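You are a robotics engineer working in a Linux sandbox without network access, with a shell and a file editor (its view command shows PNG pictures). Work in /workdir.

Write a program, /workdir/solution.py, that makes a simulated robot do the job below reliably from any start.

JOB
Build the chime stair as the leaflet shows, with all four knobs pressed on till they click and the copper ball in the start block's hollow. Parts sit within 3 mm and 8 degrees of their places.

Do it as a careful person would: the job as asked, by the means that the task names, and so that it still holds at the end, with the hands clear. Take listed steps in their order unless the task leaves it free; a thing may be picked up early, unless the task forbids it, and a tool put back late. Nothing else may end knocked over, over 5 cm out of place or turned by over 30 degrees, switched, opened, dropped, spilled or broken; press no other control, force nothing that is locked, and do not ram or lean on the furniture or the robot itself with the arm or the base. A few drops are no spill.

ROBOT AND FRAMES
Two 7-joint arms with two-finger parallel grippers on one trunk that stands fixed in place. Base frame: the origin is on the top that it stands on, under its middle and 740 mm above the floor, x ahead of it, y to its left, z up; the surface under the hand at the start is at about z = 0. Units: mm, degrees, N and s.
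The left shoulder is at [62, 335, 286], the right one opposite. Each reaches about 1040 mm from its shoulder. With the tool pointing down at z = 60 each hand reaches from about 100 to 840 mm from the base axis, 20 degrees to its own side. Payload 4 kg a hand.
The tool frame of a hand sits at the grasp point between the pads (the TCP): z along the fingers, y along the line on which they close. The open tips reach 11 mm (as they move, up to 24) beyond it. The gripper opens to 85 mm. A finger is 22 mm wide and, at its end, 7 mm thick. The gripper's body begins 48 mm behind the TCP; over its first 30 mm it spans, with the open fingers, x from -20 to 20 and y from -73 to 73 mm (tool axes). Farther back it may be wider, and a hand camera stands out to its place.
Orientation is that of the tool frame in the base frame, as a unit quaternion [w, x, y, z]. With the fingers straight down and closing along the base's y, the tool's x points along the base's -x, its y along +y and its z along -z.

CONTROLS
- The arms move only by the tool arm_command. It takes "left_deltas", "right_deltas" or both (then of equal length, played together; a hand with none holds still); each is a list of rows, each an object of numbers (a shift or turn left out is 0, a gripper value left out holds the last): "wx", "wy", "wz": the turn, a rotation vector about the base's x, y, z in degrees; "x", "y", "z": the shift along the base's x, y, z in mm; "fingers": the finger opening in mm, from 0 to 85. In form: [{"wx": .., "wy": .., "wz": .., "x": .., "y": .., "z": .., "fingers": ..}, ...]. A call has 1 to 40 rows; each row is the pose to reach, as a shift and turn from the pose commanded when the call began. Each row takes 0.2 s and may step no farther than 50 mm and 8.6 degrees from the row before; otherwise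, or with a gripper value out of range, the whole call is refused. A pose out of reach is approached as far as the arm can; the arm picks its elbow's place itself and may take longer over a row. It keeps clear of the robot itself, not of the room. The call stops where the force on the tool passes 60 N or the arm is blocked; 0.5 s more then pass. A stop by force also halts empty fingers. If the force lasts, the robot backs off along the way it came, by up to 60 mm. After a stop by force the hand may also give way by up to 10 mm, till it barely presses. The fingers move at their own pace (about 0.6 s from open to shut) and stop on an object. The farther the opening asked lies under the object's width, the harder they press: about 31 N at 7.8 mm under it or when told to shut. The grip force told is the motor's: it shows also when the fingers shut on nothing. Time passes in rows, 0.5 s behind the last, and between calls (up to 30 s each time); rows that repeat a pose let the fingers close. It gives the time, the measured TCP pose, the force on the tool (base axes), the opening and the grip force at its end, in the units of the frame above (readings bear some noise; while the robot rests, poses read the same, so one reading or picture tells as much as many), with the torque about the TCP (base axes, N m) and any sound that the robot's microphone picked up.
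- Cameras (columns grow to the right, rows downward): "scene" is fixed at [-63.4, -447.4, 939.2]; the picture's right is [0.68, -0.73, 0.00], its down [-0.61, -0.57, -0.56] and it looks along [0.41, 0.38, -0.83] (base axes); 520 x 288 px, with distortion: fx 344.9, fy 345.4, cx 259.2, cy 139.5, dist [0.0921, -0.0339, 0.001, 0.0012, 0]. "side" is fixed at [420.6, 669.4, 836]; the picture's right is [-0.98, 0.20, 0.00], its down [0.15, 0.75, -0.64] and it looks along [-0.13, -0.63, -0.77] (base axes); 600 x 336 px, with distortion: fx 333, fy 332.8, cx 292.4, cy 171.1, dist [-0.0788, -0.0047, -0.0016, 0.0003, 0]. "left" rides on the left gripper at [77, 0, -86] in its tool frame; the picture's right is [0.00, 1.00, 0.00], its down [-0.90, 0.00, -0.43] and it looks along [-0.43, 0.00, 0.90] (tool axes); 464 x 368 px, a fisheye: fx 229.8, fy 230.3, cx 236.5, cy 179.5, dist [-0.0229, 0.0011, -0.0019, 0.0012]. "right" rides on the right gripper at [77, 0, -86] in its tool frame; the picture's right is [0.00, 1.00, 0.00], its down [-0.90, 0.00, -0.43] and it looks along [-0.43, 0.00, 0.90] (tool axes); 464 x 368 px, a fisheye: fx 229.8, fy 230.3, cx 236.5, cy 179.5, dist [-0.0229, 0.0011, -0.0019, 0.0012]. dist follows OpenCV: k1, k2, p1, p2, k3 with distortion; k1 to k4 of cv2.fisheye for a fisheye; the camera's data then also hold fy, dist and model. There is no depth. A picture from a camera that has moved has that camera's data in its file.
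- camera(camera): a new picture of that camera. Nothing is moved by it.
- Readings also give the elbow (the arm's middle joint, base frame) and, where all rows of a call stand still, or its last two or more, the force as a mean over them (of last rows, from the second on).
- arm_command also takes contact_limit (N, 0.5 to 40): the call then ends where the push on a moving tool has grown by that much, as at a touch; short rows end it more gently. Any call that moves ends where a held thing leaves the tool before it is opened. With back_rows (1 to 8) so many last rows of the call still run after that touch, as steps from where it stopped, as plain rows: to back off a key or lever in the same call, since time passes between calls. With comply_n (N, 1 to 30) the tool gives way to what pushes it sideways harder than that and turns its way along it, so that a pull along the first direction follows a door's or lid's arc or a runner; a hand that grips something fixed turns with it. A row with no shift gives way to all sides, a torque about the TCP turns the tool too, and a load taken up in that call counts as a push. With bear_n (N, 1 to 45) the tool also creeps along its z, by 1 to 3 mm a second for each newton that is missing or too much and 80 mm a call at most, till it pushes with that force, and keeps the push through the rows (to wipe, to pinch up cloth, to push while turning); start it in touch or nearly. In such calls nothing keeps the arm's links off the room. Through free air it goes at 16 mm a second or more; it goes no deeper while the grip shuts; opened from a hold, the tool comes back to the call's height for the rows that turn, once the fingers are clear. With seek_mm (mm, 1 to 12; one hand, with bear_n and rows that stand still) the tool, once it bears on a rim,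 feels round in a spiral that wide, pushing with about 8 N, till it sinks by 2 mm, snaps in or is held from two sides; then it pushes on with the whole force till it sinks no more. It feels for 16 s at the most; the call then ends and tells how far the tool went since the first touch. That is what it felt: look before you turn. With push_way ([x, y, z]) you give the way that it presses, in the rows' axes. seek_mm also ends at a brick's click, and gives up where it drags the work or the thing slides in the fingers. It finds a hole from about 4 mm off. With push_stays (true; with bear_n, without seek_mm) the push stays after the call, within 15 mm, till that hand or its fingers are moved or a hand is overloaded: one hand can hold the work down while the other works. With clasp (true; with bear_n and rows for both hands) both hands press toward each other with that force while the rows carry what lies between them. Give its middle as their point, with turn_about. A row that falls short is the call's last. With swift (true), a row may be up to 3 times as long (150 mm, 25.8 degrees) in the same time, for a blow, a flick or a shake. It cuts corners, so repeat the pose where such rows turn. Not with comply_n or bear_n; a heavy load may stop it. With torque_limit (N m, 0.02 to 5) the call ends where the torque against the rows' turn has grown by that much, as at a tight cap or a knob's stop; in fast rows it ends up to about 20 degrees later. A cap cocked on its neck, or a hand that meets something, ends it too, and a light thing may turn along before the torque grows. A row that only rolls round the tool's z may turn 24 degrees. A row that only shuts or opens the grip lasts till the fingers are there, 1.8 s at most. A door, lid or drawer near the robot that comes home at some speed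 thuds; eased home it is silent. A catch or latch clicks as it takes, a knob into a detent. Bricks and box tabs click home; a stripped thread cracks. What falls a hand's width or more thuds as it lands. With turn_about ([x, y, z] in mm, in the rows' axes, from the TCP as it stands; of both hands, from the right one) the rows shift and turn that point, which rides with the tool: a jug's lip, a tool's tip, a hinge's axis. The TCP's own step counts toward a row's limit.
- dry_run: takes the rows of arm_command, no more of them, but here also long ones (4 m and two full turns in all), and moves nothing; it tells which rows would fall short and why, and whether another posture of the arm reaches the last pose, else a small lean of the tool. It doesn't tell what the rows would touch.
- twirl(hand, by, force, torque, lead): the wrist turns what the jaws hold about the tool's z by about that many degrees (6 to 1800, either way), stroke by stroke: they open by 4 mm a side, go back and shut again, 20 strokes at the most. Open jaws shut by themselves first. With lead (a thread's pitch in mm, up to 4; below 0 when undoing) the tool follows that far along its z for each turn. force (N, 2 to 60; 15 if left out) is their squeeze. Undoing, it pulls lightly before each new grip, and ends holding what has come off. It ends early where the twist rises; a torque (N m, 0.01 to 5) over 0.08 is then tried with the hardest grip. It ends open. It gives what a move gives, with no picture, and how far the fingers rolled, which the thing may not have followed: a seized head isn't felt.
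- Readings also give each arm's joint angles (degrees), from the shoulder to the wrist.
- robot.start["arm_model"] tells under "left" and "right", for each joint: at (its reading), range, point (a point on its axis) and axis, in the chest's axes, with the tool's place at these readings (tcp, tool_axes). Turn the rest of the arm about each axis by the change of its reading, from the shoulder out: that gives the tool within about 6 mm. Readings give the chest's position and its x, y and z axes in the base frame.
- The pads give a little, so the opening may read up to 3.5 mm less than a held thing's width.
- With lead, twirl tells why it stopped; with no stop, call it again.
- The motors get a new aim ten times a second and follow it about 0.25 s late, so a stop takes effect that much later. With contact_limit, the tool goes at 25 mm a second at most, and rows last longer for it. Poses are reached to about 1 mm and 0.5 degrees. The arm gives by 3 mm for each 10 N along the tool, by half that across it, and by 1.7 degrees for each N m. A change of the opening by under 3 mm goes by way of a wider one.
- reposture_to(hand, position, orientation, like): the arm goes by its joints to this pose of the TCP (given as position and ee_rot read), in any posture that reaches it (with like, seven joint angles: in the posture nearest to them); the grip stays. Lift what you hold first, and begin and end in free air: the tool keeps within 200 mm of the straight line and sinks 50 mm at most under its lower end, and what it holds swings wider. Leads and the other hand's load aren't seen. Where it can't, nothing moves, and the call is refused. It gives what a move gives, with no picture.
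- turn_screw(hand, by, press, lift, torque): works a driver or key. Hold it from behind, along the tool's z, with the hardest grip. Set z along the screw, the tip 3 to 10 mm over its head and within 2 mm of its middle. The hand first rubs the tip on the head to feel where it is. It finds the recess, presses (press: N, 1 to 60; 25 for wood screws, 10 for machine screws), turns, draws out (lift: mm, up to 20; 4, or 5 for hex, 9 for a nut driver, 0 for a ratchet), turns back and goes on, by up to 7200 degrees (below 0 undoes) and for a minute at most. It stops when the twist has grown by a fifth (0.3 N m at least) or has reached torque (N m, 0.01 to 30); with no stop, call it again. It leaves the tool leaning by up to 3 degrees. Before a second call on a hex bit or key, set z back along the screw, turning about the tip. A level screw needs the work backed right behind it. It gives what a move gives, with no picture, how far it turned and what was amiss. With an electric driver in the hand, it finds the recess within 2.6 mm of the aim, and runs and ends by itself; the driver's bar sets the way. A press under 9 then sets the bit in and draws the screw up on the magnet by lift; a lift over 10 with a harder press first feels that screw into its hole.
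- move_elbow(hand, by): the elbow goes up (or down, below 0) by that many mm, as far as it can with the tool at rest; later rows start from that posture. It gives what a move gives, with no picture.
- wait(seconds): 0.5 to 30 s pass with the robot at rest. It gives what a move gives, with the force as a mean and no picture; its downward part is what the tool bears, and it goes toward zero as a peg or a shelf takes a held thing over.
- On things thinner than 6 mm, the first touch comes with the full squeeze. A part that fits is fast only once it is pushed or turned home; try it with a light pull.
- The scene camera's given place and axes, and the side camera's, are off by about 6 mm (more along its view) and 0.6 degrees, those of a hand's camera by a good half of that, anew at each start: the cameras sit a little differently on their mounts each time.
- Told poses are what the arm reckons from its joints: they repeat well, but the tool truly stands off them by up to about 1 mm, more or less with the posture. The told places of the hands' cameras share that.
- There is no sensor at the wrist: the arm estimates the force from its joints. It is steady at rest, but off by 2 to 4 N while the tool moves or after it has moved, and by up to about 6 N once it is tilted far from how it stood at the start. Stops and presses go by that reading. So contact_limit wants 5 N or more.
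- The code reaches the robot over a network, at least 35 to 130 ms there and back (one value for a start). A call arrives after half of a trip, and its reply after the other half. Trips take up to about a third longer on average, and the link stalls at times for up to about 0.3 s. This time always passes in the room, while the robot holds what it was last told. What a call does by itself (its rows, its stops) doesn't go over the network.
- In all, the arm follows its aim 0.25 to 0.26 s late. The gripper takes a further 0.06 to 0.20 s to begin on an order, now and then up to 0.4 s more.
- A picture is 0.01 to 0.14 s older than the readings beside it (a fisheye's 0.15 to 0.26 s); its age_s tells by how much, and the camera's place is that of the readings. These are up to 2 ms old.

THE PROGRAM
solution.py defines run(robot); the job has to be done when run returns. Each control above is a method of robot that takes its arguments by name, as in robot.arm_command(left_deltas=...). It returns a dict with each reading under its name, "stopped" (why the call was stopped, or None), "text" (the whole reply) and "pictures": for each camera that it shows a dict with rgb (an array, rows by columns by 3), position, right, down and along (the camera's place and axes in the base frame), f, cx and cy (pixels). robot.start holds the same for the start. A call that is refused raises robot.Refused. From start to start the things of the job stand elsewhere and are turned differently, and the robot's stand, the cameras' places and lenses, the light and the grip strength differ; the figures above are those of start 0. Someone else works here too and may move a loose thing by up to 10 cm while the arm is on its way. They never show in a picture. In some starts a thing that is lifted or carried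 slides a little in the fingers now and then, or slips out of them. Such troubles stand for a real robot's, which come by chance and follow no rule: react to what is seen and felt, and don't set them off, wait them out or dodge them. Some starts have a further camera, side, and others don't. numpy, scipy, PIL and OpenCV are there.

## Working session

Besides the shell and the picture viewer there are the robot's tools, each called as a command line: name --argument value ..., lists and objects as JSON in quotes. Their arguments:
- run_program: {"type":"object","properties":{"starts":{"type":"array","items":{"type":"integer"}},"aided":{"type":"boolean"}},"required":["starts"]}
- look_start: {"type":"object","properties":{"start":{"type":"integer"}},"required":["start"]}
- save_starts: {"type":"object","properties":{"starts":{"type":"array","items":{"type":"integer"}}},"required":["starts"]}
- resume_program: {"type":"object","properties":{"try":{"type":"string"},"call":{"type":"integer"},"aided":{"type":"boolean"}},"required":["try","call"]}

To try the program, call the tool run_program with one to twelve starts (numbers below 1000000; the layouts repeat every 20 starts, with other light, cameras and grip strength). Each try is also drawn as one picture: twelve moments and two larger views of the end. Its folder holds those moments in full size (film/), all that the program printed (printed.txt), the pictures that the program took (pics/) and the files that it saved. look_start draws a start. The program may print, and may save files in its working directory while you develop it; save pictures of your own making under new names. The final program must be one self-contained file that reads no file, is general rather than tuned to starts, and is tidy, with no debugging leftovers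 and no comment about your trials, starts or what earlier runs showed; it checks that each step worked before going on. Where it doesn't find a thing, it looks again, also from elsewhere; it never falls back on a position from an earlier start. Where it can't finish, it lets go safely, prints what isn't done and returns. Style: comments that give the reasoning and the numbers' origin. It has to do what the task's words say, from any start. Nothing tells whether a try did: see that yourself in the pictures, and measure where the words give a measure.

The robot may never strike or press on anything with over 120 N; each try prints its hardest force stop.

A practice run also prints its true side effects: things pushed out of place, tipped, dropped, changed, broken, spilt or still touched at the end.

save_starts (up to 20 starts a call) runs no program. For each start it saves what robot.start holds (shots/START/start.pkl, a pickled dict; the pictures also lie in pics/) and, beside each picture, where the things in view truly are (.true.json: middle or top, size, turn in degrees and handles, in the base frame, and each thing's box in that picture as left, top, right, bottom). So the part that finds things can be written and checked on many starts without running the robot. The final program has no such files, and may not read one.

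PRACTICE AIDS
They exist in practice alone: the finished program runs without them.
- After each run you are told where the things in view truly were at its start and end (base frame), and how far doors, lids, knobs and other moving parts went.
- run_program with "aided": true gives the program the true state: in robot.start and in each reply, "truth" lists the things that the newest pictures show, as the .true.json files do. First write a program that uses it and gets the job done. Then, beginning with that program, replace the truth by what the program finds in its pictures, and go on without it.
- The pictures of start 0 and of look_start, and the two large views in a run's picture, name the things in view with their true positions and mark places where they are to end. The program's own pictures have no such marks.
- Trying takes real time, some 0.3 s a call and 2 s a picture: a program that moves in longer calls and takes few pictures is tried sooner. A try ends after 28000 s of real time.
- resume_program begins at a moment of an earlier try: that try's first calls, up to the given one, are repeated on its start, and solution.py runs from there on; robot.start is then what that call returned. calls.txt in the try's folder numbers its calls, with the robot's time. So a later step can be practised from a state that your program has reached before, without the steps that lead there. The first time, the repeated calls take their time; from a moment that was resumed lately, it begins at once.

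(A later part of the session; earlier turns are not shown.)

```bash
cd /workdir; cat src/e_parts.py src/f_scene.py
```

```text
# ---------------------------------------------------------------- parts

# A way to hold a part: the tool's pose in the part's frame, the part's width between the pads,
# and what it costs against the best way. A deep grip is the safest, as a part may slide in the
# fingers; where it leaves them no room at the seat, the part is let go `short` above that.
# `tag` is the same for grips that differ only by a turn that leaves the part looking the same.
Grip = collections.namedtuple('Grip', 'T width short cost tag')

LEANS = (0, -15, 15, -25, 25, -35, 35, -45, 45)     # about the line on which the fingers close


def bite(lean, depth, aside):
    """How far from the pads' ends they meet a point, if it is `aside` of their middle and their
    lowest corner is `depth` under it. They are 22 wide."""
    lean = math.radians(lean)
    return (depth - 11 * abs(math.sin(lean)) + aside * math.sin(lean)) / math.cos(lean)


def make_grip(tag, point, facing, lean, width, depth, aside=0.0, short=0.0, cost=0.0):
    back = bite(lean, depth, aside) - tip_reach(width)
    T = downward(*point, facing) @ pose(wy=lean) @ pose(aside, 0, back)
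    return Grip(T, width, short, cost + abs(lean) / 8, tag)


def patch(radius):
    """Points 1 mm apart on a disc."""
    points = np.mgrid[-radius:radius + 1, -radius:radius + 1, 0:1].reshape(3, -1).T
    return points[norm(points, axis=1) < radius + 0.3]


class Part:
    """`lead` is how far a part slides home after it first meets its seat."""

    waits_at = None         # the height of its fixture; None for what lies about
    rise = 24               # the last look before the grip is taken from this much higher
    leans = LEANS[:3]       # with which it may be built in
    crown = None            # where closed fingers press it home, if it is let go short of that
    waist = 0.0             # the height of the middle about which a round part may be turned

    # For when it has fallen:
    ups = (Z,)              # those of its directions that can point up as it lies on the table
    looks = None            # how many of these, from the first on, look unlike each other
    sections = ()           # where the pads can meet it: point, line of closing, width, depths
    asides = (0,)           # how far off their middle they may do so
    flips = ((0, 0, 0),)    # the turns that leave its edges as they were; only a mark shows them
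    face = mark = None      # the face with that mark, as its pose and points on it; their shade

    def __init__(self, name, shape, lead, goal=None):
        self.name, self.shape, self.lead, self.goal = name, shape, lead, goal
        self.rests = [shape.lying(up) for up in self.ups]
        self.T = None                       # where it lies loose, if that is known
        self.seat = None                    # its pose on the base, once it is built in
        self.grip = self.held = None        # while it is held: its pose in the tool's frame
        self.last_seen = pose(350)
        self.strayed = False                # it has fallen, and may lie anyhow
        self.views = []                     # if so, the pictures of it as it lies
        self.takes = []                     # (arm, grip, its pose) of each time it was taken

    def target(self):
        """Its place, in the base's frame."""
        return self.goal

    def grips(self, facings, lean):
        """The grips for taking it upright and building it in."""
        raise NotImplementedError

    def spare_grips(self, T):
        """The grips for moving it or turning it over, as it lies at T."""
        grips, body, up = [], Solids([(self.shape, np.eye(4))]), T[2, :3]
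        for point, line, width, depths in self.sections:
            if abs(up @ line) > 0.6:
                continue
            top = unit(up - (up @ line) * line)
            frame = placed(point, Rotation.from_matrix(np.array([np.cross(line, top), line, top]).T))
            for facing, lean, depth, aside in itertools.product((0, 180), LEANS, depths, self.asides):
                if bite(lean, depth, aside) > 1:
                    cost = 4 * abs(up @ line) + abs(aside) / 8 + 6 / (1 + bite(lean, depth, aside))
                    grip = make_grip(len(grips), (0, 0, 0), facing, lean, width, depth, aside, 0, cost)
                    grip = grip._replace(T=frame @ grip.T)
                    if body.clearance(apply(grip.T, hand_shape(width + OPEN_BY).skin), 3) >= 3:
                        grips.append(grip)
        return grips

    def grudge(self, arm, grip):
        """What a grip costs for being like those that went wrong where the part now lies."""
        return sum((arm is other) + 4 * (norm(grip.T[:3, 3] - bad.T[:3, 3]) < 3
                                         and abs(grip.T[:3, 1] @ bad.T[:3, 1]) > 0.9)
                   for other, bad, T in self.takes if apart(T, self.T) < 5 and turned(T, self.T) < 8)


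class Stringer(Part):
    waits_at, rise = TRAY_FLOOR, 48
    ups = (Z, Y, -Y)
    sections = [(((k - 2.5) * 27.1, 0, step_top(k) / 2 + 6), Z, step_top(k) + 12, (4.5,))
                for k in (5, 4, 2)]         # from its underside to the tip of a pin
    sections += [((x, 0, z), Y, 12, (16, 8)) for x, z in ((-13.5, 34), (-54, 46), (40, 18))]

    def __init__(self, groove):
        super().__init__('stringer', stringer_shape(), BASE_TOP - SEAT, groove)

    def grips(self, facings, lean):
        """Over its centre of mass; the camera sees more of it from the low end."""
        return [make_grip((facing, lean), (-13.5, 0, 34), facing, lean, 12, 16, cost=facing / 180)
                for facing in (0, 180)]


class Bar(Part):
    waits_at, crown = RAILS, (0, 0, 5)
    ups, looks = (Z, X, -X, -Z), 2
    sections = [((0, y, 2.5), *across) for y in (-44, 44, 0)
                for across in ((X, 22, (8, 1.3)), (Z, 5, (9, 3)))]
    flips = ((0, 0, 0), (0, 0, 180), (0, 180, 0), (180, 0, 0))
    face = pose(z=5), patch(8)              # with its letter, which is learned when it is taken

    def __init__(self, colour, stringers):
        self.step, self.stringers = list(BAR_COLOURS).index(colour), stringers
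        super().__init__(colour + ' bar', bar_shape(self.step, *BAR_COLOURS[colour]), 12 - WASHER)

    def target(self):
        pin = ((self.step - 2.5) * 27.1, 0, step_top(self.step) + WASHER)
        right, left = sorted((apply(s.seat, pin) for s in self.stringers), key=lambda p: p[1])
        return pose(*(left + right) / 2, wz=bearing(left - right) - 90)

    def grips(self, facings, lean):
        """One finger comes down over the next lower bar, which is 3 mm under this one."""
        return [make_grip((facing, lean, under), (0, 0, 2.5), facing, lean, 22, 2.5 + under,
                          short=max(0, under - 1.2), cost=(7 - under) / 2)
                for facing in (90, -90) for under in (7, 1, -1.2)]


class EndPiece(Part):
    """The start block or the end box. Each has two posts for the fences."""

    def __init__(self, name, shape, x, length, height, post):
        on_posts = (-POST - 3, 0, -length / 2 - abs(post[0]))      # and on the far edge of its top
        self.ups = (Z, X, -X, Y, -Y, unit(on_posts * np.array([np.sign(-post[0]), 1, 1])))
        super().__init__(name, shape, BASE_TOP - SEAT, pose(x, 0, SEAT))
        self.length, self.height, self.post = length, height, post
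        self.depth = min(height - 9, 24)
        self.rise = self.depth + 14
        self.sections = [((0, 0, max(14, height - 20)), *across, (18, 12))
                         for across in ((X, length), (Y, 50))]

    def collar(self, side):
        """The foot of one of its posts, in the base's frame."""
        return apply(self.seat, (self.post[0], 16 * side, self.post[1]))

    def grips(self, facings, lean):
        """The camera sees it best from outside the stair. In place there is no room for a finger
        between it and the bars, so a grip along its length (tag None) serves only to move it."""
        point, depth = (0, 0, self.height - self.depth / 2), self.depth / 2
        outward = bearing(self.goal[:3, 3])
        across = [make_grip((turn, lean), point, outward + turn, lean, 50, depth, cost=turn / 180)
                  for turn in (0, 180)]
        return across + [make_grip(None, point, facing, lean, self.length, depth)
                         for facing in (90, 270)]


class Fence(Part):
    waits_at, rise, crown = 10.0, 30, (0, 0, 40)
    ups = (unit(np.array([0.29, 0, 1])), Y, -Y)
    sections = [((x, 0, 36 - 0.29 * x), line, 8, (5.5,))
                for x in (-70, 70, 0) for line in (ups[0], Y)]

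    def __init__(self, side, block, box):
        super().__init__('fence', fence_shape(), POST)
        self.side, self.block, self.box = side, block, box

    def target(self):
        high, low = self.block.collar(self.side), self.box.collar(self.side)
        return pose(*((high + low) / 2)[:2], low[2], wz=bearing(low - high))

    def grips(self, facings, lean):
        """Over the middle of a bar, so that the tips clear the next higher one, and off the
        rail's middle towards the camera, so that this sees an eye from above."""
        return [make_grip((facing, lean, depth), (x, 0, 36 - 0.29 * x), facing, lean, 8, depth,
                          short=max(0, depth - 5), cost=(14 - depth) / 2)
                for x, facing in ((13.5, 0), (-13.5, 180)) for depth in (14, 9.5, 4.5)
                if bite(lean, depth, 0) > 4]


class Round(Part):
    """A part that can be taken from any side. `shoulder` is how far above its waist the pads
    still find its full width."""

    def grips(self, facings, lean):
        """Off-centre and shallow grips are for when it lies against something, or the hand has
        to lean. Less than 2.5 mm on the pads would be within the errors of arm and camera."""
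        grips = []
        for depth, aside in itertools.product(self.depths, (0, -4, 4, -5.5, 5.5, -7, 7)):
            margin = bite(lean, depth, aside) + self.shoulder
            cost = abs(aside) / 4 + 5 * (1 - margin / (self.depths[0] + self.shoulder))
            tag = (depth, aside, lean if self.shoulder else 0)
            grips += [make_grip(tag, self.waist * Z, facing, lean, self.width, depth, aside,
                                self.short(depth), cost) for facing in facings if margin > 2.5]
        return grips

    def short(self, depth):
        return 0


class Ball(Round):
    width, waist, shoulder, depths = 12.7, 6.35, 0, (5.0, 3.2)
    leans = LEANS[:1]

    def __init__(self, block):
        super().__init__('ball', Sphere(self.waist, COPPER), HOLLOW)
        self.block = block

    def target(self):
        return self.block.seat @ pose(-12, 0, self.block.height - HOLLOW)

    def short(self, depth):
        """The tips stop 1 mm over the block."""
        return depth - self.waist + HOLLOW + 1


class Knob(Round):
    width, waist, shoulder, depths = 15, 9.0, 4, (7.5, 4.5, 1.0)
    ups, looks = (Z, *map(spoke, range(0, 360, 30)), -Z), 2
    sections = [((0, 0, 6.5), spoke(angle), 15, (6, 5)) for angle in range(0, 180, 30)]
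    asides = (0, -4, 4, -7, 7)
    flips = ((0, 0, 0), (0, 180, 0))
    face = pose(wx=180), patch(5)           # its hole is 6 wide, and half as bright as the rest
    mark = 0.7 * (norm(face[1], axis=1) < 3)

    def __init__(self, piece, side):
        super().__init__('knob', knob_shape(), POST - EYE_HEIGHT)
        self.piece, self.side = piece, side

    def target(self):
        return pose(*self.piece.collar(self.side) + EYE_HEIGHT * Z)


# ---------------------------------------------------------------- the table and what is on it

SEEN = 0.5              # a thing counts as seen if this share of its edge points is met

# How far off a guess may be: for a first find, for a thing on a known floor, and for the base.
# Height and tilt are left as free as the arm's own errors need.
ROUGH = (10, 10, 4, 0.5, 0.5, 4)
STANDING = (4, 4, 0.5, 0.15, 0.15, 4)
WORK = (2, 2, 0.8, 0.15, 0.15, 0.7)
ANYHOW = (10, 10, 10, 6, 6, 6)


class Scene:
    """What is known of the things on the table."""

    def __init__(self):
        stringers = [Stringer(groove) for groove in GROOVES]
        # From the low end upward, so that the fingers always have a free step beside them.
        bars = [Bar(colour, stringers) for colour in reversed(BAR_COLOURS)]
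        block = EndPiece('start block', block_shape(), -106, 44, 78, (8, 84.7))
        box = EndPiece('end box', box_shape(), 106, 42, 25, (-8, 27.7))
        self.ball = Ball(block)
        self.parts = [*stringers, *bars, block, box, self.ball,         # the leaflet's order
                      *(Fence(side, block, box) for side in (-1, 1)),
                      *(Knob(piece, side) for piece in (block, box) for side in (-1, 1))]
        self.base = self.corner = None
        self.fixtures = [(mounts_shape(), np.eye(4))]
        self.trays = []
        self.ruled_out = []                 # (kind of part, pose) of what only looked like one

    def stair(self, without=None):
        """The base with the parts that are built in, as one shape."""
        shape = base_shape()
        for part in self.parts:
            if part.seat is not None and part is not without:
                shape.add(part.shape, part.seat)
        return shape

    def around(self, without=None):
        """Everything known but the stair, as (shape, pose) pairs."""
        loose = [(p.shape, p.T) for p in self.parts if p.T is not None and p is not without]
        return self.fixtures + self.trays + loose

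    def everything(self, without=None):
        stair = [] if self.base is None else [(self.stair(without), self.base)]
        return self.around(without) + stair

    def floor(self, T):
        """The height of the surface under a pose."""
        floors = [(tray.solids[0][1], at, TRAY_FLOOR) for tray, at in self.trays]
        for half, at, z in floors:
            if (np.abs(apply(inv(at), T[:3, 3])[:2]) < half[:2]).all():
                return z
        return 0.0

    def facings(self):
        """Directions to try for the hand: all round, and exactly along the base and the trays."""
        along = [heading(T) for T in [self.base] + [at for _, at in self.trays]]
        return [*range(0, 360, 20), *(yaw + turn for yaw in along for turn in range(0, 360, 90))]

    def refit(self, shape, T, views, others, spread=STANDING, turns=True):
        """Fit a shape from T, and from the quarter turns that a sweep might mistake for it."""
        best = (-1, None)
        for turn in range(0, max(shape.period, 1), 90) if turns else [0]:
            start = T @ pose(wz=turn)
            guess = Guess(start, spread, inv(start) @ pose(*apply(start, shape.middle)))
            share, = fit(views, [(shape, guess)], others, reaches=(6, 4, 2.5, 1.5))
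            if shape.hue is not None:       # red, orange and yellow lie only 25 degrees apart
                misses = [view.hue_miss(shape, guess.T) for view in views]
                share *= math.exp(-(np.nanmin([*misses, 180]) / (22 if shape.hue < 90 else 60)) ** 4)
            if share > best[0]:
                best = (share, guess.T)
        return best

    def find(self, shape, views, z, others, spread=STANDING, centre=None, radius=300, **options):
        """Where the views show a shape, best first, as (share, pose). z None: on the floor."""
        found, tried = [], []
        for view in views:
            middle = view.tool[:2, 3] if centre is None else centre
            for T in view.sweep(shape, middle, radius, 2 if z is None else z, **options):
                if all(apart(T, other) > 3 for other in tried):
                    tried.append(T)
                    start = levelled(T, self.floor(T) if z is None else z)
                    found.append(self.refit(shape, start, views, others, spread, 'yaws' not in options))
        found.sort(key=lambda entry: -entry[0])
        distinct = []
        for share, T in found:
            if share > SEEN and all(apart(T, other) > 12 for _, other in distinct):
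                distinct.append((share, T))
        note('find', [(round(s, 2), numbers(T)[:3].round(1).tolist(), round(heading(T), 1)) for s, T in distinct[:6]], 'next', [round(s, 2) for s, _ in found if s <= SEEN][:1])  #DBG
        return distinct

    def spot(self, part, views, **where):
        """Look in these views for a part, and for those of its twins that aren't known yet."""
        twins = [p for p in self.parts if p.name == part.name and p.T is None and p.seat is None]
        twins.sort(key=lambda p: p is not part)
        note('spot', part.name)  #DBG
        for z in dict.fromkeys([part.waits_at, None]):
            found = self.find(part.shape, views, z, self.everything(), keep=3 + len(twins), **where)
            for _, T in found:
                middle = apply(T, part.shape.skin.mean(0))[None]
                if (twins and Solids(self.everything()).clearance(middle, 2) > 1
                        and not self.is_ruled_out(part, T)):
                    twin = twins.pop(0)
                    flipped = part.shape.period == 180 and T[:2, 0] @ twin.last_seen[:2, 0] < 0
                    twin.T = T @ pose(wz=180 * flipped)
            if part.T is not None:
                return True
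        return False

    def glimpses(self, part, view, centre, radius):
        """Where one view seems to show a part that may lie anyhow, and on anything. Gives the
        likeliest first, as (share, pose, the pose if it lay flat on the floor there)."""
        others, found = self.everything(part), []
        rests = [(rest, z) for rest in part.rests[:part.looks] for z in (4, 50)]
        for rest, z in rests + [(np.eye(4), part.waits_at)] * bool(part.waits_at):
            shape = Shape(period=360 if tilt(rest) else part.shape.period)
            shape.add(part.shape, rest)
            for T in view.sweep(shape, centre, radius, z, keep=3):
                flat = levelled(T, z if z == part.waits_at else self.floor(T)) @ rest
                if not self.is_ruled_out(part, flat):
                    found.append((*self.refit(part.shape, T @ rest, [view], others, ANYHOW, False), flat))
        return sorted(found, key=lambda entry: -entry[0])

    def locate(self, part, hint):
        """Measure a fallen part near `hint` in all the pictures of it. One picture leaves its
        distance in doubt, so it is tried at several; it has to rest on something."""
        shape, view, others = part.shape, part.views[-1], self.everything(part)
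        glimpses = self.glimpses(part, view, apply(hint, shape.middle), 45)[:4]
        starts = [(hint, STANDING, 0.03)] + [(flat, STANDING, 0.05) for _, _, flat in glimpses]
        for T in [hint] + [T for _, T, _ in glimpses] if len(part.views) > 1 else []:
            sight = unit(apply(T, shape.middle) - view.eye)
            starts += [(pose(*far * sight) @ T, ANYHOW, 0) for far in (-36, -18, 0, 18, 36)]
        best, solids = (SEEN, None), Solids(others)
        for start, spread, bonus in starts:
            share, T = self.refit(shape, start, part.views[-3:], others, spread, False)
            gap = solids.clearance(apply(T, shape.skin), 10)
            best = max(best, (share + bonus - max(0, abs(gap) - 2.5) / 20, T), key=lambda e: e[0])
        note('locate', part.name, round(best[0], 2), best[1] is not None and (apply(best[1], shape.middle), tilt(best[1])))  #DBG
        return None if best[1] is None else self.right_way_round(part, best[1], hint)

    def right_way_round(self, part, T, hint):
        """Of the poses with the same edges as T, the one that its mark tells; else that nearest
        to `hint`. A mark counts as there from a quarter of its strength on, as blur weakens it."""
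        others = Solids(self.everything(part))

        def evidence(T):
            total = -turned(T, hint) / 3600
            for view in part.views[-3:] if part.mark is not None else []:
                shade = view.shade(part.face[1], T @ part.face[0], others)
                if shade is not None:
                    mark = part.mark - part.mark.mean()
                    total += (shade @ mark / (mark @ mark) - 0.25) * (200 / norm(view.eye - T[:3, 3])) ** 2
                    note('mark', view.number, round(tilt(T)), round(shade @ mark / (mark @ mark), 2))  #DBG
            return total

        return max((T @ about(part.shape.middle, pose(0, 0, 0, *flip)) for flip in part.flips), key=evidence)

    def is_ruled_out(self, part, T):
        return any(name == part.name and apart(T, at) < 10 for name, at in self.ruled_out)
```

```bash
cd /workdir; cat src/g_job.py
```

```text
# ---------------------------------------------------------------- the job

Plan = collections.namedtuple('Plan', 'cost arm take put')

CRUISE = 140.0          # an empty hand stays this high: the finished stair stands 127 tall
HEADROOM = 20.0         # under what is carried; it may slide down in the fingers by half of that
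TRIES = 8               # for each part; a detour counts as one
DETOUR = 5              # the cost of setting a part down on the way and taking it anew


class Builder:
    def __init__(self, robot):
        self.scene = Scene()
        self.left, self.right = self.arms = Arm(robot, 'left'), Arm(robot, 'right')
        self.busy = None                    # the arm that isn't parked

    # ---- moving about

    def parking(self, arm):
        """Out of the other arm's way, and with a view of its own tray."""
        if arm is self.left:
            return downward(370, max(self.scene.base[1, 3] + 380, 400), 260, -90)
        return downward(330, min(self.scene.base[1, 3] - 360, -330), 260, 90)

    def obstacles(self, arm, without=None):
        other = self.right if arm is self.left else self.left
        return Solids(self.scene.everything(without) + other.body(self.parking(other)))

    def park(self):
        if self.busy:
            self.travel(self.busy, self.parking(self.busy), 85)
            self.busy = None

    def travel(self, arm, goal, gap=None):
        """Up and across, to `goal` or as far over it as the things there ask. An empty hand
        takes the opening `gap` once it is up."""
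        if self.busy is not arm:
            self.park()
            self.busy = arm
        skin = hand_shape(round(max(arm.gap, gap or 0))).skin
        if arm.load:
            skin = np.vstack([skin, apply(arm.load.held, arm.load.shape.skin)])
        start, *stops, end = self.route(arm, goal, skin)
        if start[2, 3] > arm.T[2, 3] + 2 and arm.move(start):
            raise Trouble('the hand caught on something')
        if gap is not None and abs(gap - arm.gap) > 2:
            arm.command(np.zeros((1, 6)), fingers=gap)
        for stop in stops:
            arm.swing(stop)
        if end[2, 3] < arm.T[2, 3] - 10 and arm.move(end):
            raise Trouble('the hand caught on something')

    def route(self, arm, goal, skin):
        """Poses from over the hand to over `goal`; it swings through all but the first and the
        last. The joints turn evenly, so the hand goes in an arc round the shoulder, or in two by
        way of a point beside it. A load may slip: it goes in short stretches, each no higher
        than it must be, and round the stair rather than over it."""
        relief, solids = Relief(self.scene.everything(), 16), self.obstacles(arm)
        least, stride = (HEADROOM, 70) if arm.load else (CRUISE, 400)

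        def rise(T):
            points = apply(T, skin)
            return (np.maximum(relief.under(points) + HEADROOM, least) - points[:, 2]).max()

        def track(joints, count):
            return [arm.links(q)[2] for a, b in zip(joints, joints[1:])
                    for q in np.linspace(a, b, count, endpoint=False)] + [arm.links(joints[-1])[2]]

        start, end = (raised(T, max(0, rise(T))) for T in (arm.T, goal))
        first, last = arm.posture(start), arm.posture(end)
        if last is None:
            raise Trouble('a place is out of reach')
        if first is None:
            start, end = (raised(T, max(0, CRUISE - apply(T, skin)[:, 2].min())) for T in (start, end))
            return [start, end, end]
        middle, ways = arm.links((first + last) / 2)[2], []
        outward = pose(wz=bearing(middle[:3, 3] - arm.shoulder))
        for shift in itertools.product(range(-240, 241, 80), (-160, 0, 160), [0]):
            via = arm.posture(pose(*apply(outward, shift)) @ middle)
            if via is None or abs(via[6] - (first[6] + last[6]) / 2) > 90:
                continue
            poses = [start, *track([first, via, last], 12)[1:-1], end]
            places = np.array([T[:3, 3] for T in poses])
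            needs = places[:, 2] + [0, *map(rise, poses[1:-1]), 0]
            needs[[0, -1]] = [T[2, 3] + rise(T) for T in (start, end)]
            count = norm(np.diff(places[:, :2], axis=0), axis=1).sum() / stride
            count = 2 * math.ceil(count / 2) if any(shift) else math.ceil(count + 0.01)
            marks = np.linspace(0, 24, min(count, 12) + 1).round().astype(int)
            heights = [needs[a:b + 1].max() for a, b in zip([0, *marks], [*marks[1:], 24])]
            heights = np.maximum(heights, [start[2, 3], *[0] * (len(marks) - 2), end[2, 3]])
            stops = [raised(poses[k], z - places[k, 2]) for k, z in zip(marks, heights)]
            # Each mm of the way costs more the farther the load would fall, and on what.
            places[:, 2] = np.interp(range(25), marks, heights)
            places = np.vstack([start[:3, 3], places, end[:3, 3]])
            risk = places[1:, 2] + 100 * (relief.under(places[1:]) > 20) * bool(arm.load)
            ways.append((norm(np.diff(places, axis=0), axis=1) @ risk + 2000 * len(stops), stops))

        best = (math.inf, None)
        for cost, stops in sorted(ways, key=lambda way: way[0]):
            joints = [arm.posture(T) for T in stops]
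            if cost < best[0] and all(q is not None for q in joints):
                room = min(solids.clearance(apply(T, skin), 12)
                           for T in track(joints, 2 + 16 // len(stops))[1:-1])
                best = min(best, (cost + 1e5 * (12 - room), stops), key=lambda way: way[0])
        if best[1] is None:
            raise Trouble('no way there was found')
        note('route', round(best[0]), [T[:3, 3].round().astype(int).tolist() for T in best[1]])  #DBG
        return best[1] + [end]

    def view_from(self, x, y, unlike=(), height=210):
        """A picture from high over a place, by whichever hand gets there, and from at least
        110 mm away from where the views `unlike` were taken."""
        arms = self.arms if y > self.scene.base[1, 3] + 100 else self.arms[::-1]
        for arm in arms:
            solids = self.obstacles(arm)
            out = unit(np.array([x, y, 0]) - arm.shoulder * [1, 1, 0])
            inward = out * np.sign(400 - apart(pose(x, y), pose(*arm.shoulder)))
            for back, turn, aside in itertools.product((0, 60, 120), (-90, 90, -140, 140, 0), (0, -130, 130)):
                T = pose(*back * inward) @ downward(x, y, height, bearing(out) - turn * arm.sign) @ pose(y=aside)
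                if (all(apart(T @ CAMERA, view.T) > 110 for view in unlike)
                        and self.room(arm, T, 85, solids, 25) >= 25):
                    self.travel(arm, T, 85)
                    return [arm.look()]
        return []

    # ---- getting to know the table

    def survey(self):
        """Find the base and the room, calibrate both cameras on the base, find the parts."""
        scene = self.scene
        for arm in self.arms:
            arm.swing(downward(370, 230 * arm.sign, 260, -90 * arm.sign))
        views = {arm: [arm.look()] for arm in self.arms}
        first = views[self.left] + views[self.right]

        def landmark(name, shape, **where):
            found = scene.find(shape, first, 0, scene.fixtures, ROUGH, **where)
            if not found:
                self.left.swing(downward(330, 30, 280, 180))
                found = scene.find(shape, [self.left.look()], 0, scene.fixtures, ROUGH, **where)
            if not found:
                raise Trouble(f'the {name} was not found')
            return levelled(found[0][1], 0)

        scene.base = landmark('base', base_shape(), centre=(300, 0))
        leaflet = leaflet_shape()
        scene.fixtures.append((leaflet, landmark('leaflet', leaflet, centre=(520, 50), yaws=(0,))))
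        self.right.swing(self.parking(self.right))
        views[self.right].append(self.right.look())
        scene.corner = views[self.right][-1].table_corner()
        if scene.corner is None:
            self.right.swing(raised(self.parking(self.right), 100) @ pose(wz=30))
            scene.corner = self.right.look().table_corner()
            self.right.swing(self.parking(self.right))
        if scene.corner is None:
            raise Trouble("the table's corner was not found")
        scene.fixtures.append((walls_shape(), scene.corner))
        note('corner', scene.corner[:2, 3])  #DBG

        for arm in self.arms:
            views[arm] += self.calibrate(arm)
            self.park()
        views[self.left].append(self.left.look())
        self.take_stock(views[self.left], views[self.right])
        for part in scene.parts:            # all but the round ones may be in the hand's way
            if not isinstance(part, Round) and part.T is None:
                self.search(part)

    def calibrate(self, arm):
        """The camera sits up to 6 mm and 0.6 degrees off its told place. Seen from three
        sides, the base shows by how much. If they disagree, the base has been moved."""
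        scene, shape = self.scene, base_shape()
        for _ in range(3):
            x, y = scene.base[:2, 3]
            out, views = bearing(scene.base[:3, 3] - arm.shoulder), []
            for turn in (-115, 0, 115):
                self.travel(arm, downward(x, y, 165, out + turn * arm.sign), 85)
                views.append(arm.look())
            base = Guess(scene.base, (10, 10, 0.01, 0.01, 0.01, 3))
            share, = fit(views, [(shape, base)], reaches=(12, 10, 8, 5, 3, 2, 1.5, 1.5),
                         calibrate=True)
            note('calibrated', share, numbers(arm.mount.T), numbers(base.T))  #DBG
            if share > 0.75:
                scene.base = base.T
                return views
            arm.mount.frame = arm.mount.prior
            for _, T in scene.find(shape, [arm.look()], 0, scene.fixtures, ROUGH)[:1]:
                scene.base = levelled(T, 0)
        raise Trouble('the cameras could not be calibrated on the base')

    def take_stock(self, left_views, right_views):
        scene = self.scene
        views = left_views + right_views
        for part in scene.parts:
            if isinstance(part, (Stringer, Bar)) and part.T is None:
                if not scene.spot(part, [left_views[0], left_views[-1]]):
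                    scene.spot(part, left_views[1:-1])
            if isinstance(part, Stringer) and part.T is not None:
                for bar in scene.parts:     # they lie the same way round, letters and all
                    if isinstance(bar, Bar):
                        bar.last_seen = part.T
        # The pale tray hardly shows against the table, but the stringers stand in clips on it.
        stringers = [p.T for p in scene.parts if isinstance(p, Stringer) and p.T is not None]
        if len(stringers) == 2:
            middle = pose(*(stringers[0][:2, 3] + stringers[1][:2, 3]) / 2, wz=heading(stringers[0]))
            scene.trays.append((pale_tray_shape(), middle @ pose(0, -88.5)))
        tray = tray_shape(148.5, 143, DARK)
        for _, T in scene.find(tray, right_views[:3], 0, scene.everything())[:1]:
            scene.trays.append((tray, levelled(T, 0)))
        for kind, pictures in ((Fence, right_views[:2]), (EndPiece, views), (Round, views)):
            for part in scene.parts:
                if isinstance(part, kind) and part.T is None:
                    scene.spot(part, pictures)
                if isinstance(part, Fence) and kind is Fence and part.T is not None:
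                    scene.fixtures.append((fence_stand_shape(), part.T))

    def search(self, part):
        """Go over the whole table, from where the part was last known outward."""
        scene = self.scene
        ys = np.arange(scene.corner[1, 3] + 170, scene.base[1, 3] + 520, 190)
        places = sorted(itertools.product((250, 480), ys), key=lambda p: apart(pose(*p), part.last_seen))
        for x, y in [part.last_seen[:2, 3], *places]:
            if scene.spot(part, self.view_from(x, y), radius=240):
                return
        scene.ruled_out.clear()
        raise Trouble(f'the {part.name} was not found')

    # ---- choosing a grip

    @staticmethod
    def room(arm, T, gap, solids, enough=5.0):
        """The hand's clearance at T and on the way straight down to it."""
        if arm.posture(T) is None or arm.posture(raised(T, 120)) is None:
            return -math.inf
        skin = apply(T, hand_shape(round(gap)).skin)
        for height in (1.5, 20, 50):        # the tips may come close to what is under them
            enough = solids.clearance(skin + height * Z, enough) if enough > 0 else enough
        return enough

    def rate(self, arm, grips, T, solids, seated=False):
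        """For each tag the best of the grips that can be made on a part at T: (cost, grip)."""
        best = {}
        for grip in sorted(grips, key=lambda g: g.cost):
            tool = raised(T @ grip.T, grip.short * seated)
            joints = arm.posture(tool)
            if joints is None:
                continue
            # A wrist near the end of its turn and a stretched arm leave little play.
            cost = (grip.cost + abs(joints[6]) / 200 + max(0, abs(joints[6]) - 145) / 8
                    + max(0, 55 - joints[3]) / 15)
            if cost < best.get(grip.tag, [math.inf])[0]:
                room = self.room(arm, tool, grip.width + OPEN_BY, solids, 3.0)
                cost += 4 * (3 - room)
                if room > 1.6 and cost < best.get(grip.tag, [math.inf])[0]:
                    best[grip.tag] = (cost, grip)
        return best

    def ways(self, part, T, leans, seated=False):
        """The grips that can be made on a part at T, as {(arm, tag): (cost, grip)}."""
        facings, ways = np.array(self.scene.facings()) - heading(T), {}
        for arm in self.arms:
            solids = self.obstacles(arm, part)
            for lean in leans:
                grips = part.grips(facings, lean)
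                if T is part.T:
                    grips = [g._replace(cost=g.cost + part.grudge(arm, g)) for g in grips]
                rated = self.rate(arm, grips, T, solids, seated)
                for tag, way in rated.items():
                    ways[arm, tag] = min(way, ways.get((arm, tag), way), key=lambda w: w[0])
                if isinstance(part, Round) and not seated:      # these have hundreds of grips
                    if any(cost < abs(lean) / 8 + 1 for cost, _ in rated.values()):
                        break
        return ways

    def plans(self, takes, puts):
        """The takes that a put can follow, the best first. Changing arms costs a little."""
        plans = [Plan(cost + puts[key][0] + (key[0] is not self.busy) / 2, key[0], grip, puts[key][1])
                 for key, (cost, grip) in takes.items() if key in puts]
        return sorted(plans, key=lambda plan: plan.cost)

    def stops(self, part):
        """Free places at which a part can be set down, the handiest first."""
        scene = self.scene
        solids = Solids(scene.everything(part)[1:])
        space = norm(part.shape.skin[:, :2], axis=1).max() + 30
        places = [pose(x, y) for x in range(225, 650, 25)
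                  for y in np.arange(scene.corner[1, 3] + 100, scene.base[1, 3] + 300, 25)]
        places = [T for T in places if solids.clearance(T[None, :3, 3], space) >= space]
        places.sort(key=lambda T: apart(T, part.T) + 2 * apart(T, scene.base))
        stops = [T @ pose(wz=yaw) for T in places[:40:3] for yaw in range(0, 360, 30)]
        if isinstance(part, Bar):           # on the rails, where others lay, a deep grip is possible
            rails = [T for bar in scene.parts if isinstance(bar, Bar) and bar.seat is not None
                     for _, _, T in bar.takes[:1] if solids.clearance(T[None, :3, 3] + 9 * Z, 8) > 7]
            stops = [T @ pose(wz=yaw) for T in rails for yaw in (0, 180)] + stops
        return stops

    def plan(self, part):
        """How to take a part and put it in its place. Some lie close under a shoulder, or out of
        the reach of the arm that reaches their place, or so that the wrist would run out of turn.
        They go by way of a free place, which is then given too."""
        scene = self.scene
        takes = self.ways(part, part.T, LEANS)
        puts = self.ways(part, scene.base @ part.target(), part.leans, seated=True)
        puts = {key: way for key, way in puts.items() if key[1] is not None}
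        if not takes or not puts:
            raise Trouble('the hand has no room for it')
        best = (math.inf, None, None)
        for plan in self.plans(takes, puts)[:1]:
            best = (plan.cost, plan, None)
        least_put = min(cost for cost, _ in puts.values())
        stops = functools.cache(lambda: self.stops(part))
        for (arm, _), (cost, grip) in sorted(takes.items(), key=lambda take: take[1][0])[:10]:
            if best[0] < cost + DETOUR + least_put + 1.5:
                break
            solids = self.obstacles(arm, part)
            easy = (T for T in stops() if self.rate(arm, [grip], T, solids).get(
                grip.tag, [math.inf])[0] < grip.cost + 0.7)
            for T in itertools.islice(easy, 12):
                for onward in self.plans(self.ways(part, T, [0]), puts)[:1]:
                    if cost + DETOUR + onward.cost < best[0]:
                        best = (cost + DETOUR + onward.cost, Plan(cost, arm, grip, grip), T)
                if best[0] < cost + DETOUR + least_put + 1.5:
                    break
        if best[1] is None:
            raise Trouble('no way to take it was found')
        return best[1:]

    # ---- taking a part

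    def sight(self, arm, part, turns=False):
        """Measure a part anew from where the hand is. Somebody may have moved it."""
        scene, view, before = self.scene, arm.look(), part.T
        share, T = scene.refit(part.shape, before, [view], scene.everything(part), turns=turns)
        note('sight', part.name, round(share, 2), numbers(inv(before) @ T), numbers(T))  #DBG
        shown(view, [(part.shape, T)], scene.everything(part))  #DBG
        part.last_seen = before
        if share < SEEN:
            part.T = None
            if not scene.spot(part, [view], centre=before[:2, 3], radius=130):
                scene.ruled_out.append((part.name, before))
            raise Trouble('it is not where it was')
        part.T = T
        if apart(T, before) > 8 or turned(T, before) > 8:
            raise Trouble('it lies otherwise than it seemed')

    def take(self, plan, part):
        _, arm, grip, put = plan
        gap = grip.width + OPEN_BY
        part.takes.append((arm, grip, part.T))
        self.travel(arm, raised(part.T @ grip.T, part.rise + 40), gap)
        self.sight(arm, part, turns=isinstance(part, EndPiece))
        arm.descend(raised(part.T @ grip.T, part.rise))
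        self.sight(arm, part)
        goal = part.T @ grip.T
        part.takes[-1] = (arm, grip, part.T)
        if self.room(arm, goal, gap, self.obstacles(arm, part)) < 1:
            raise Trouble('the fingers have no room')
        arm.move(raised(goal, part.rise - 3))
        if not arm.descend(goal, step=3):
            arm.trim(goal[:3, 3], within=0.8)
        arm.fingers(grip.width - SQUEEZE)
        if not arm.holds(grip):
            arm.fingers(gap)
            raise Trouble('the grip missed')
        # The pads centre it and turn it square; along them it stays where it was. A round part
        # is from now on thought of as turned to suit the grip with which it is put in place.
        x, _, z, _, wy, _ = numbers(inv(arm.T) @ goal)
        part.held, waist = pose(x, 0, z, wy=wy) @ inv(put.T), part.waist * Z
        part.held[:3, 3] += apply(pose(x, 0, z, wy=wy) @ inv(grip.T), waist) - apply(part.held, waist)
        part.T, part.grip, arm.load = None, put, part
        arm.glide(16 * Z, step=4)

    def set_down(self, arm, place, grip):
        part, goal = arm.load, place @ grip.T
        goal[:3, 3] += apply(place, part.waist * Z) - apply(goal @ part.held, part.waist * Z)
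        self.travel(arm, goal)
        arm.move(raised(goal, 16), step=5, contact_limit=10)
        arm.trim(raised(goal, 16)[:3, 3], within=0.6)
        arm.move(raised(goal, -2), step=1.2, contact_limit=7)
        part.T = pose(*(arm.T - goal)[:2, 3]) @ place
        arm.let_go()

    # ---- building a part in

    def find_stair(self, view, part, T):
        """The stair's pose as the arm has to reckon it in this posture; `part` is at T."""
        scene, stair = self.scene, self.scene.stair(part)
        others = scene.around() + [(part.shape, T)]
        work = Guess(scene.base, WORK)
        best = (*fit([view], [(stair, work)], others), work.T)
        note('stair', round(best[0], 2), work.strayed())  #DBG
        if best[0] < SEEN:                  # the base lies loose, and may have been shifted
            for T in view.sweep(base_shape(), scene.base[:2, 3], 120, 0):
                share, T = scene.refit(stair, T, [view], others, WORK)
                note('stair elsewhere', round(share, 2), numbers(inv(scene.base) @ T))  #DBG
                best = max(best, (share - 0.1, T), key=lambda entry: entry[0])
        if best[0] < 0.3:
            raise Trouble('the stair was lost from sight')
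        before, scene.base = scene.base, levelled(best[1], 0)
        if apart(scene.base, before) > 8 or turned(scene.base, before) > 4:
            raise Trouble('the stair has been moved')
        return best[1]

    def line_up(self, arm):
        """Measure the held part and the stair in one picture. Gives the pose of the part's seat.
        The part may have slid down in the fingers, or swung between them."""
        scene, part, view = self.scene, arm.load, arm.look()
        T = view.tool @ part.held
        work = self.find_stair(view, part, T)
        others = scene.around() + [(scene.stair(), work)]
        pads = inv(part.held) @ pose(z=tip_reach(arm.gap) - 8)
        tilt = 0.1 if isinstance(part, Round) else 1

        def trial(slid, swung):
            guess = Guess(raised(T @ pads @ pose(wy=swung) @ inv(pads), -slid),
                          (0.6, 0.5, 2, 0.3 * tilt, 3 * tilt, 0.3 * tilt), pads)
            share, = fit([view], [(part.shape, guess)], others, reaches=(6, 4, 2.5, 1.5, 1.5))
            return share - 0.04 * bool(slid or swung), guess.T

        trials = [trial(slid, 0) for slid in (0, 4, 8, 12)]
        if max(share for share, _ in trials) < SEEN and not isinstance(part, Round):
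            trials += [trial(slid, swung) for slid in (0, 6, 12, 18) for swung in (-14, -7, 0, 7, 14)]
        share, found = max(trials, key=lambda entry: entry[0])
        note('line_up', round(share, 2), 'load', numbers(inv(T @ pads) @ found @ pads), 'off', numbers(inv(work @ part.target()) @ found))  #DBG
        shown(view, [(scene.stair(), work), (part.shape, found)], scene.around())  #DBG
        part.held = inv(view.tool) @ found
        return work @ part.target()

    def insert(self, arm, feel):
        """Bring the held part down into its seat. Tells whether it went in."""
        part = arm.load
        seat = self.line_up(arm)
        above = raised(seat, part.lead + 2)
        arm.move(above @ inv(part.held))
        arm.trim(above[:3, 3], part.held[:3, 3])

        def height():
            return (arm.T @ part.held)[2, 3] - seat[2, 3]

        # Where the fingers have no room at the seat they stop short; else it is pushed home.
        drop = height() + 2
        if part.grip.short:
            drop = min(drop, arm.T[2, 3] - (seat @ part.grip.T)[2, 3] - part.grip.short)
        end = max(0, height() - drop)
        note('aligned', numbers(inv(seat) @ arm.T @ part.held), 'end', round(end, 1))  #DBG
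        arm.glide(-drop * Z, step=1.2, contact_limit=7)
        note('descended', numbers(inv(seat) @ arm.T @ part.held))  #DBG
        entered = end + max(1.5, (part.lead - end) / 2)
        if feel and height() > entered and not arm.clicked:
            arm.command(np.zeros((2, 6)), bear_n=10, seek_mm=3, push_way=[0, 0, -1])
            note('sought', numbers(inv(seat) @ arm.T @ part.held))  #DBG
        if not isinstance(part, Knob):
            return height() < entered
        if not arm.clicked and height() < part.lead - 2:
            arm.glide(-(height() + 6) * Z, step=1.2, contact_limit=25)
        return arm.clicked

    def build_in(self, arm):
        scene, part = self.scene, arm.load
        seat = scene.base @ part.target()
        self.travel(arm, raised(seat, part.lead + 20) @ inv(part.held))
        arm.descend(raised(self.line_up(arm), part.lead + 6) @ inv(part.held))
        # Feeling round drags the loose base along, so it comes only after two plain tries.
        if not any(self.insert(arm, feel=k > 1) for k in range(5)):
            raise Trouble('it would not go in')
        part.seat = part.target()
        arm.let_go()
        if not self.inspect(arm, part):
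            part.seat, part.last_seen, part.strayed = None, seat, True
            raise Trouble('it is not seated')

    def press(self, arm, part, seat):
        """Press a part home with the closed fingers. Tells by how much it stands too high."""
        skin, solids = hand_shape(0).skin, Solids([(part.shape, seat)])
        goal = arm.T.copy()
        goal[:3, 3] += apply(seat, part.crown) + 15 * Z - apply(arm.T, tip_reach(0) * Z)
        while solids.clearance(apply(goal, skin), 1) > 0.1:
            goal = raised(goal, -0.2)
        arm.move(raised(goal, 14), fingers=0, step=12)
        arm.glide(-17 * Z, step=1.2, contact_limit=7)
        height = arm.T[2, 3] - goal[2, 3]
        note('felt', arm.T[:3, 3] - goal[:3, 3], arm.force)  #DBG
        arm.glide(55 * Z, step=12, fingers=part.grip.width + OPEN_BY)
        return height

    def looks_seated(self, part, view):
        """See whether a part is in its place, and just where: the next ones go by that."""
        scene, target = self.scene, part.target()
        work = self.find_stair(view, part, scene.base @ target)
        guess = Guess(work @ target, (1, 1, 0.3, 0.1, 0.1, 1))
        share, = fit([view], [(part.shape, guess)], scene.around() + [(scene.stair(part), work)])
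        note('inspect', part.name, round(share, 2), guess.strayed())  #DBG
        shown(view, [(scene.stair(part), work), (part.shape, guess.T)], scene.around())  #DBG
        if share < 0.4 or apart(guess.T, work @ target) > 2.5:
            return False
        part.seat = levelled(inv(work) @ guess.T, target[2, 3])
        return True

    def inspect(self, arm, part):
        """A knob has proved itself by its click. In doubt, look again from elsewhere."""
        if isinstance(part, Knob):
            return True
        seat = self.scene.base @ part.seat
        if part.crown is not None and abs(self.press(arm, part, seat)) > 2:
            return False
        return (self.looks_seated(part, arm.look())
                or any(self.looks_seated(part, view) for view in self.view_from(*seat[:2, 3])))

    # ---- the whole

    def put_back(self):
        """A part that is still held goes back to where it was taken from."""
        if self.busy and self.busy.load:
            arm, grip, place = self.busy.load.takes[-1]
            self.set_down(arm, place, grip)

    def install(self, part):
        for _ in range(TRIES):
            try:
                self.put_back()
                if part.T is None:
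                    self.search(part)
                plan, place = self.plan(part)
                note('plan', part.name, plan.arm.side, round(plan.cost, 1), numbers(plan.take.T), plan.take.tag, None if place is None else numbers(place))  #DBG
                self.take(plan, part)
                if place is None:
                    self.build_in(plan.arm)
                else:
                    self.set_down(plan.arm, place, plan.take)
            except Trouble as trouble:
                print(f'The {part.name}: {trouble}.')
                note('TROUBLE', part.name, trouble)  #DBG
                if part.strayed and part.T is None: self.look_round(part)  #DBG
            if part.seat is not None:
                return
        raise Trouble(f'the {part.name} could not be built in')

    def build(self):
        scene, ball = self.scene, self.scene.ball
        self.survey()
        for part in scene.parts:
            if part.seat is not None: continue  #DBG
            checkpoint(self, part)  #DBG
            self.install(part)
        # The hollow is shallow, and the later steps may have shaken the ball out of it.
        seat = scene.base @ ball.seat
        if not all(self.looks_seated(ball, view) for view in self.view_from(*seat[:2, 3])):
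            ball.seat, ball.last_seen = None, seat
            self.install(ball)

    def finish(self):
        for step in (self.put_back, self.park):
            try:
                step()
            except Trouble as trouble:
                print(f'While clearing the hands: {trouble}.')
        missing = [part.name for part in self.scene.parts if part.seat is None]
        print('Not built in: ' + ', '.join(missing) if missing else 'The chime stair is built.')


def run(robot):
    builder = Builder(robot)
    try:
        builder.build()
    except Trouble as trouble:
        print(f'Stopping: {trouble}.')
    builder.finish()
```

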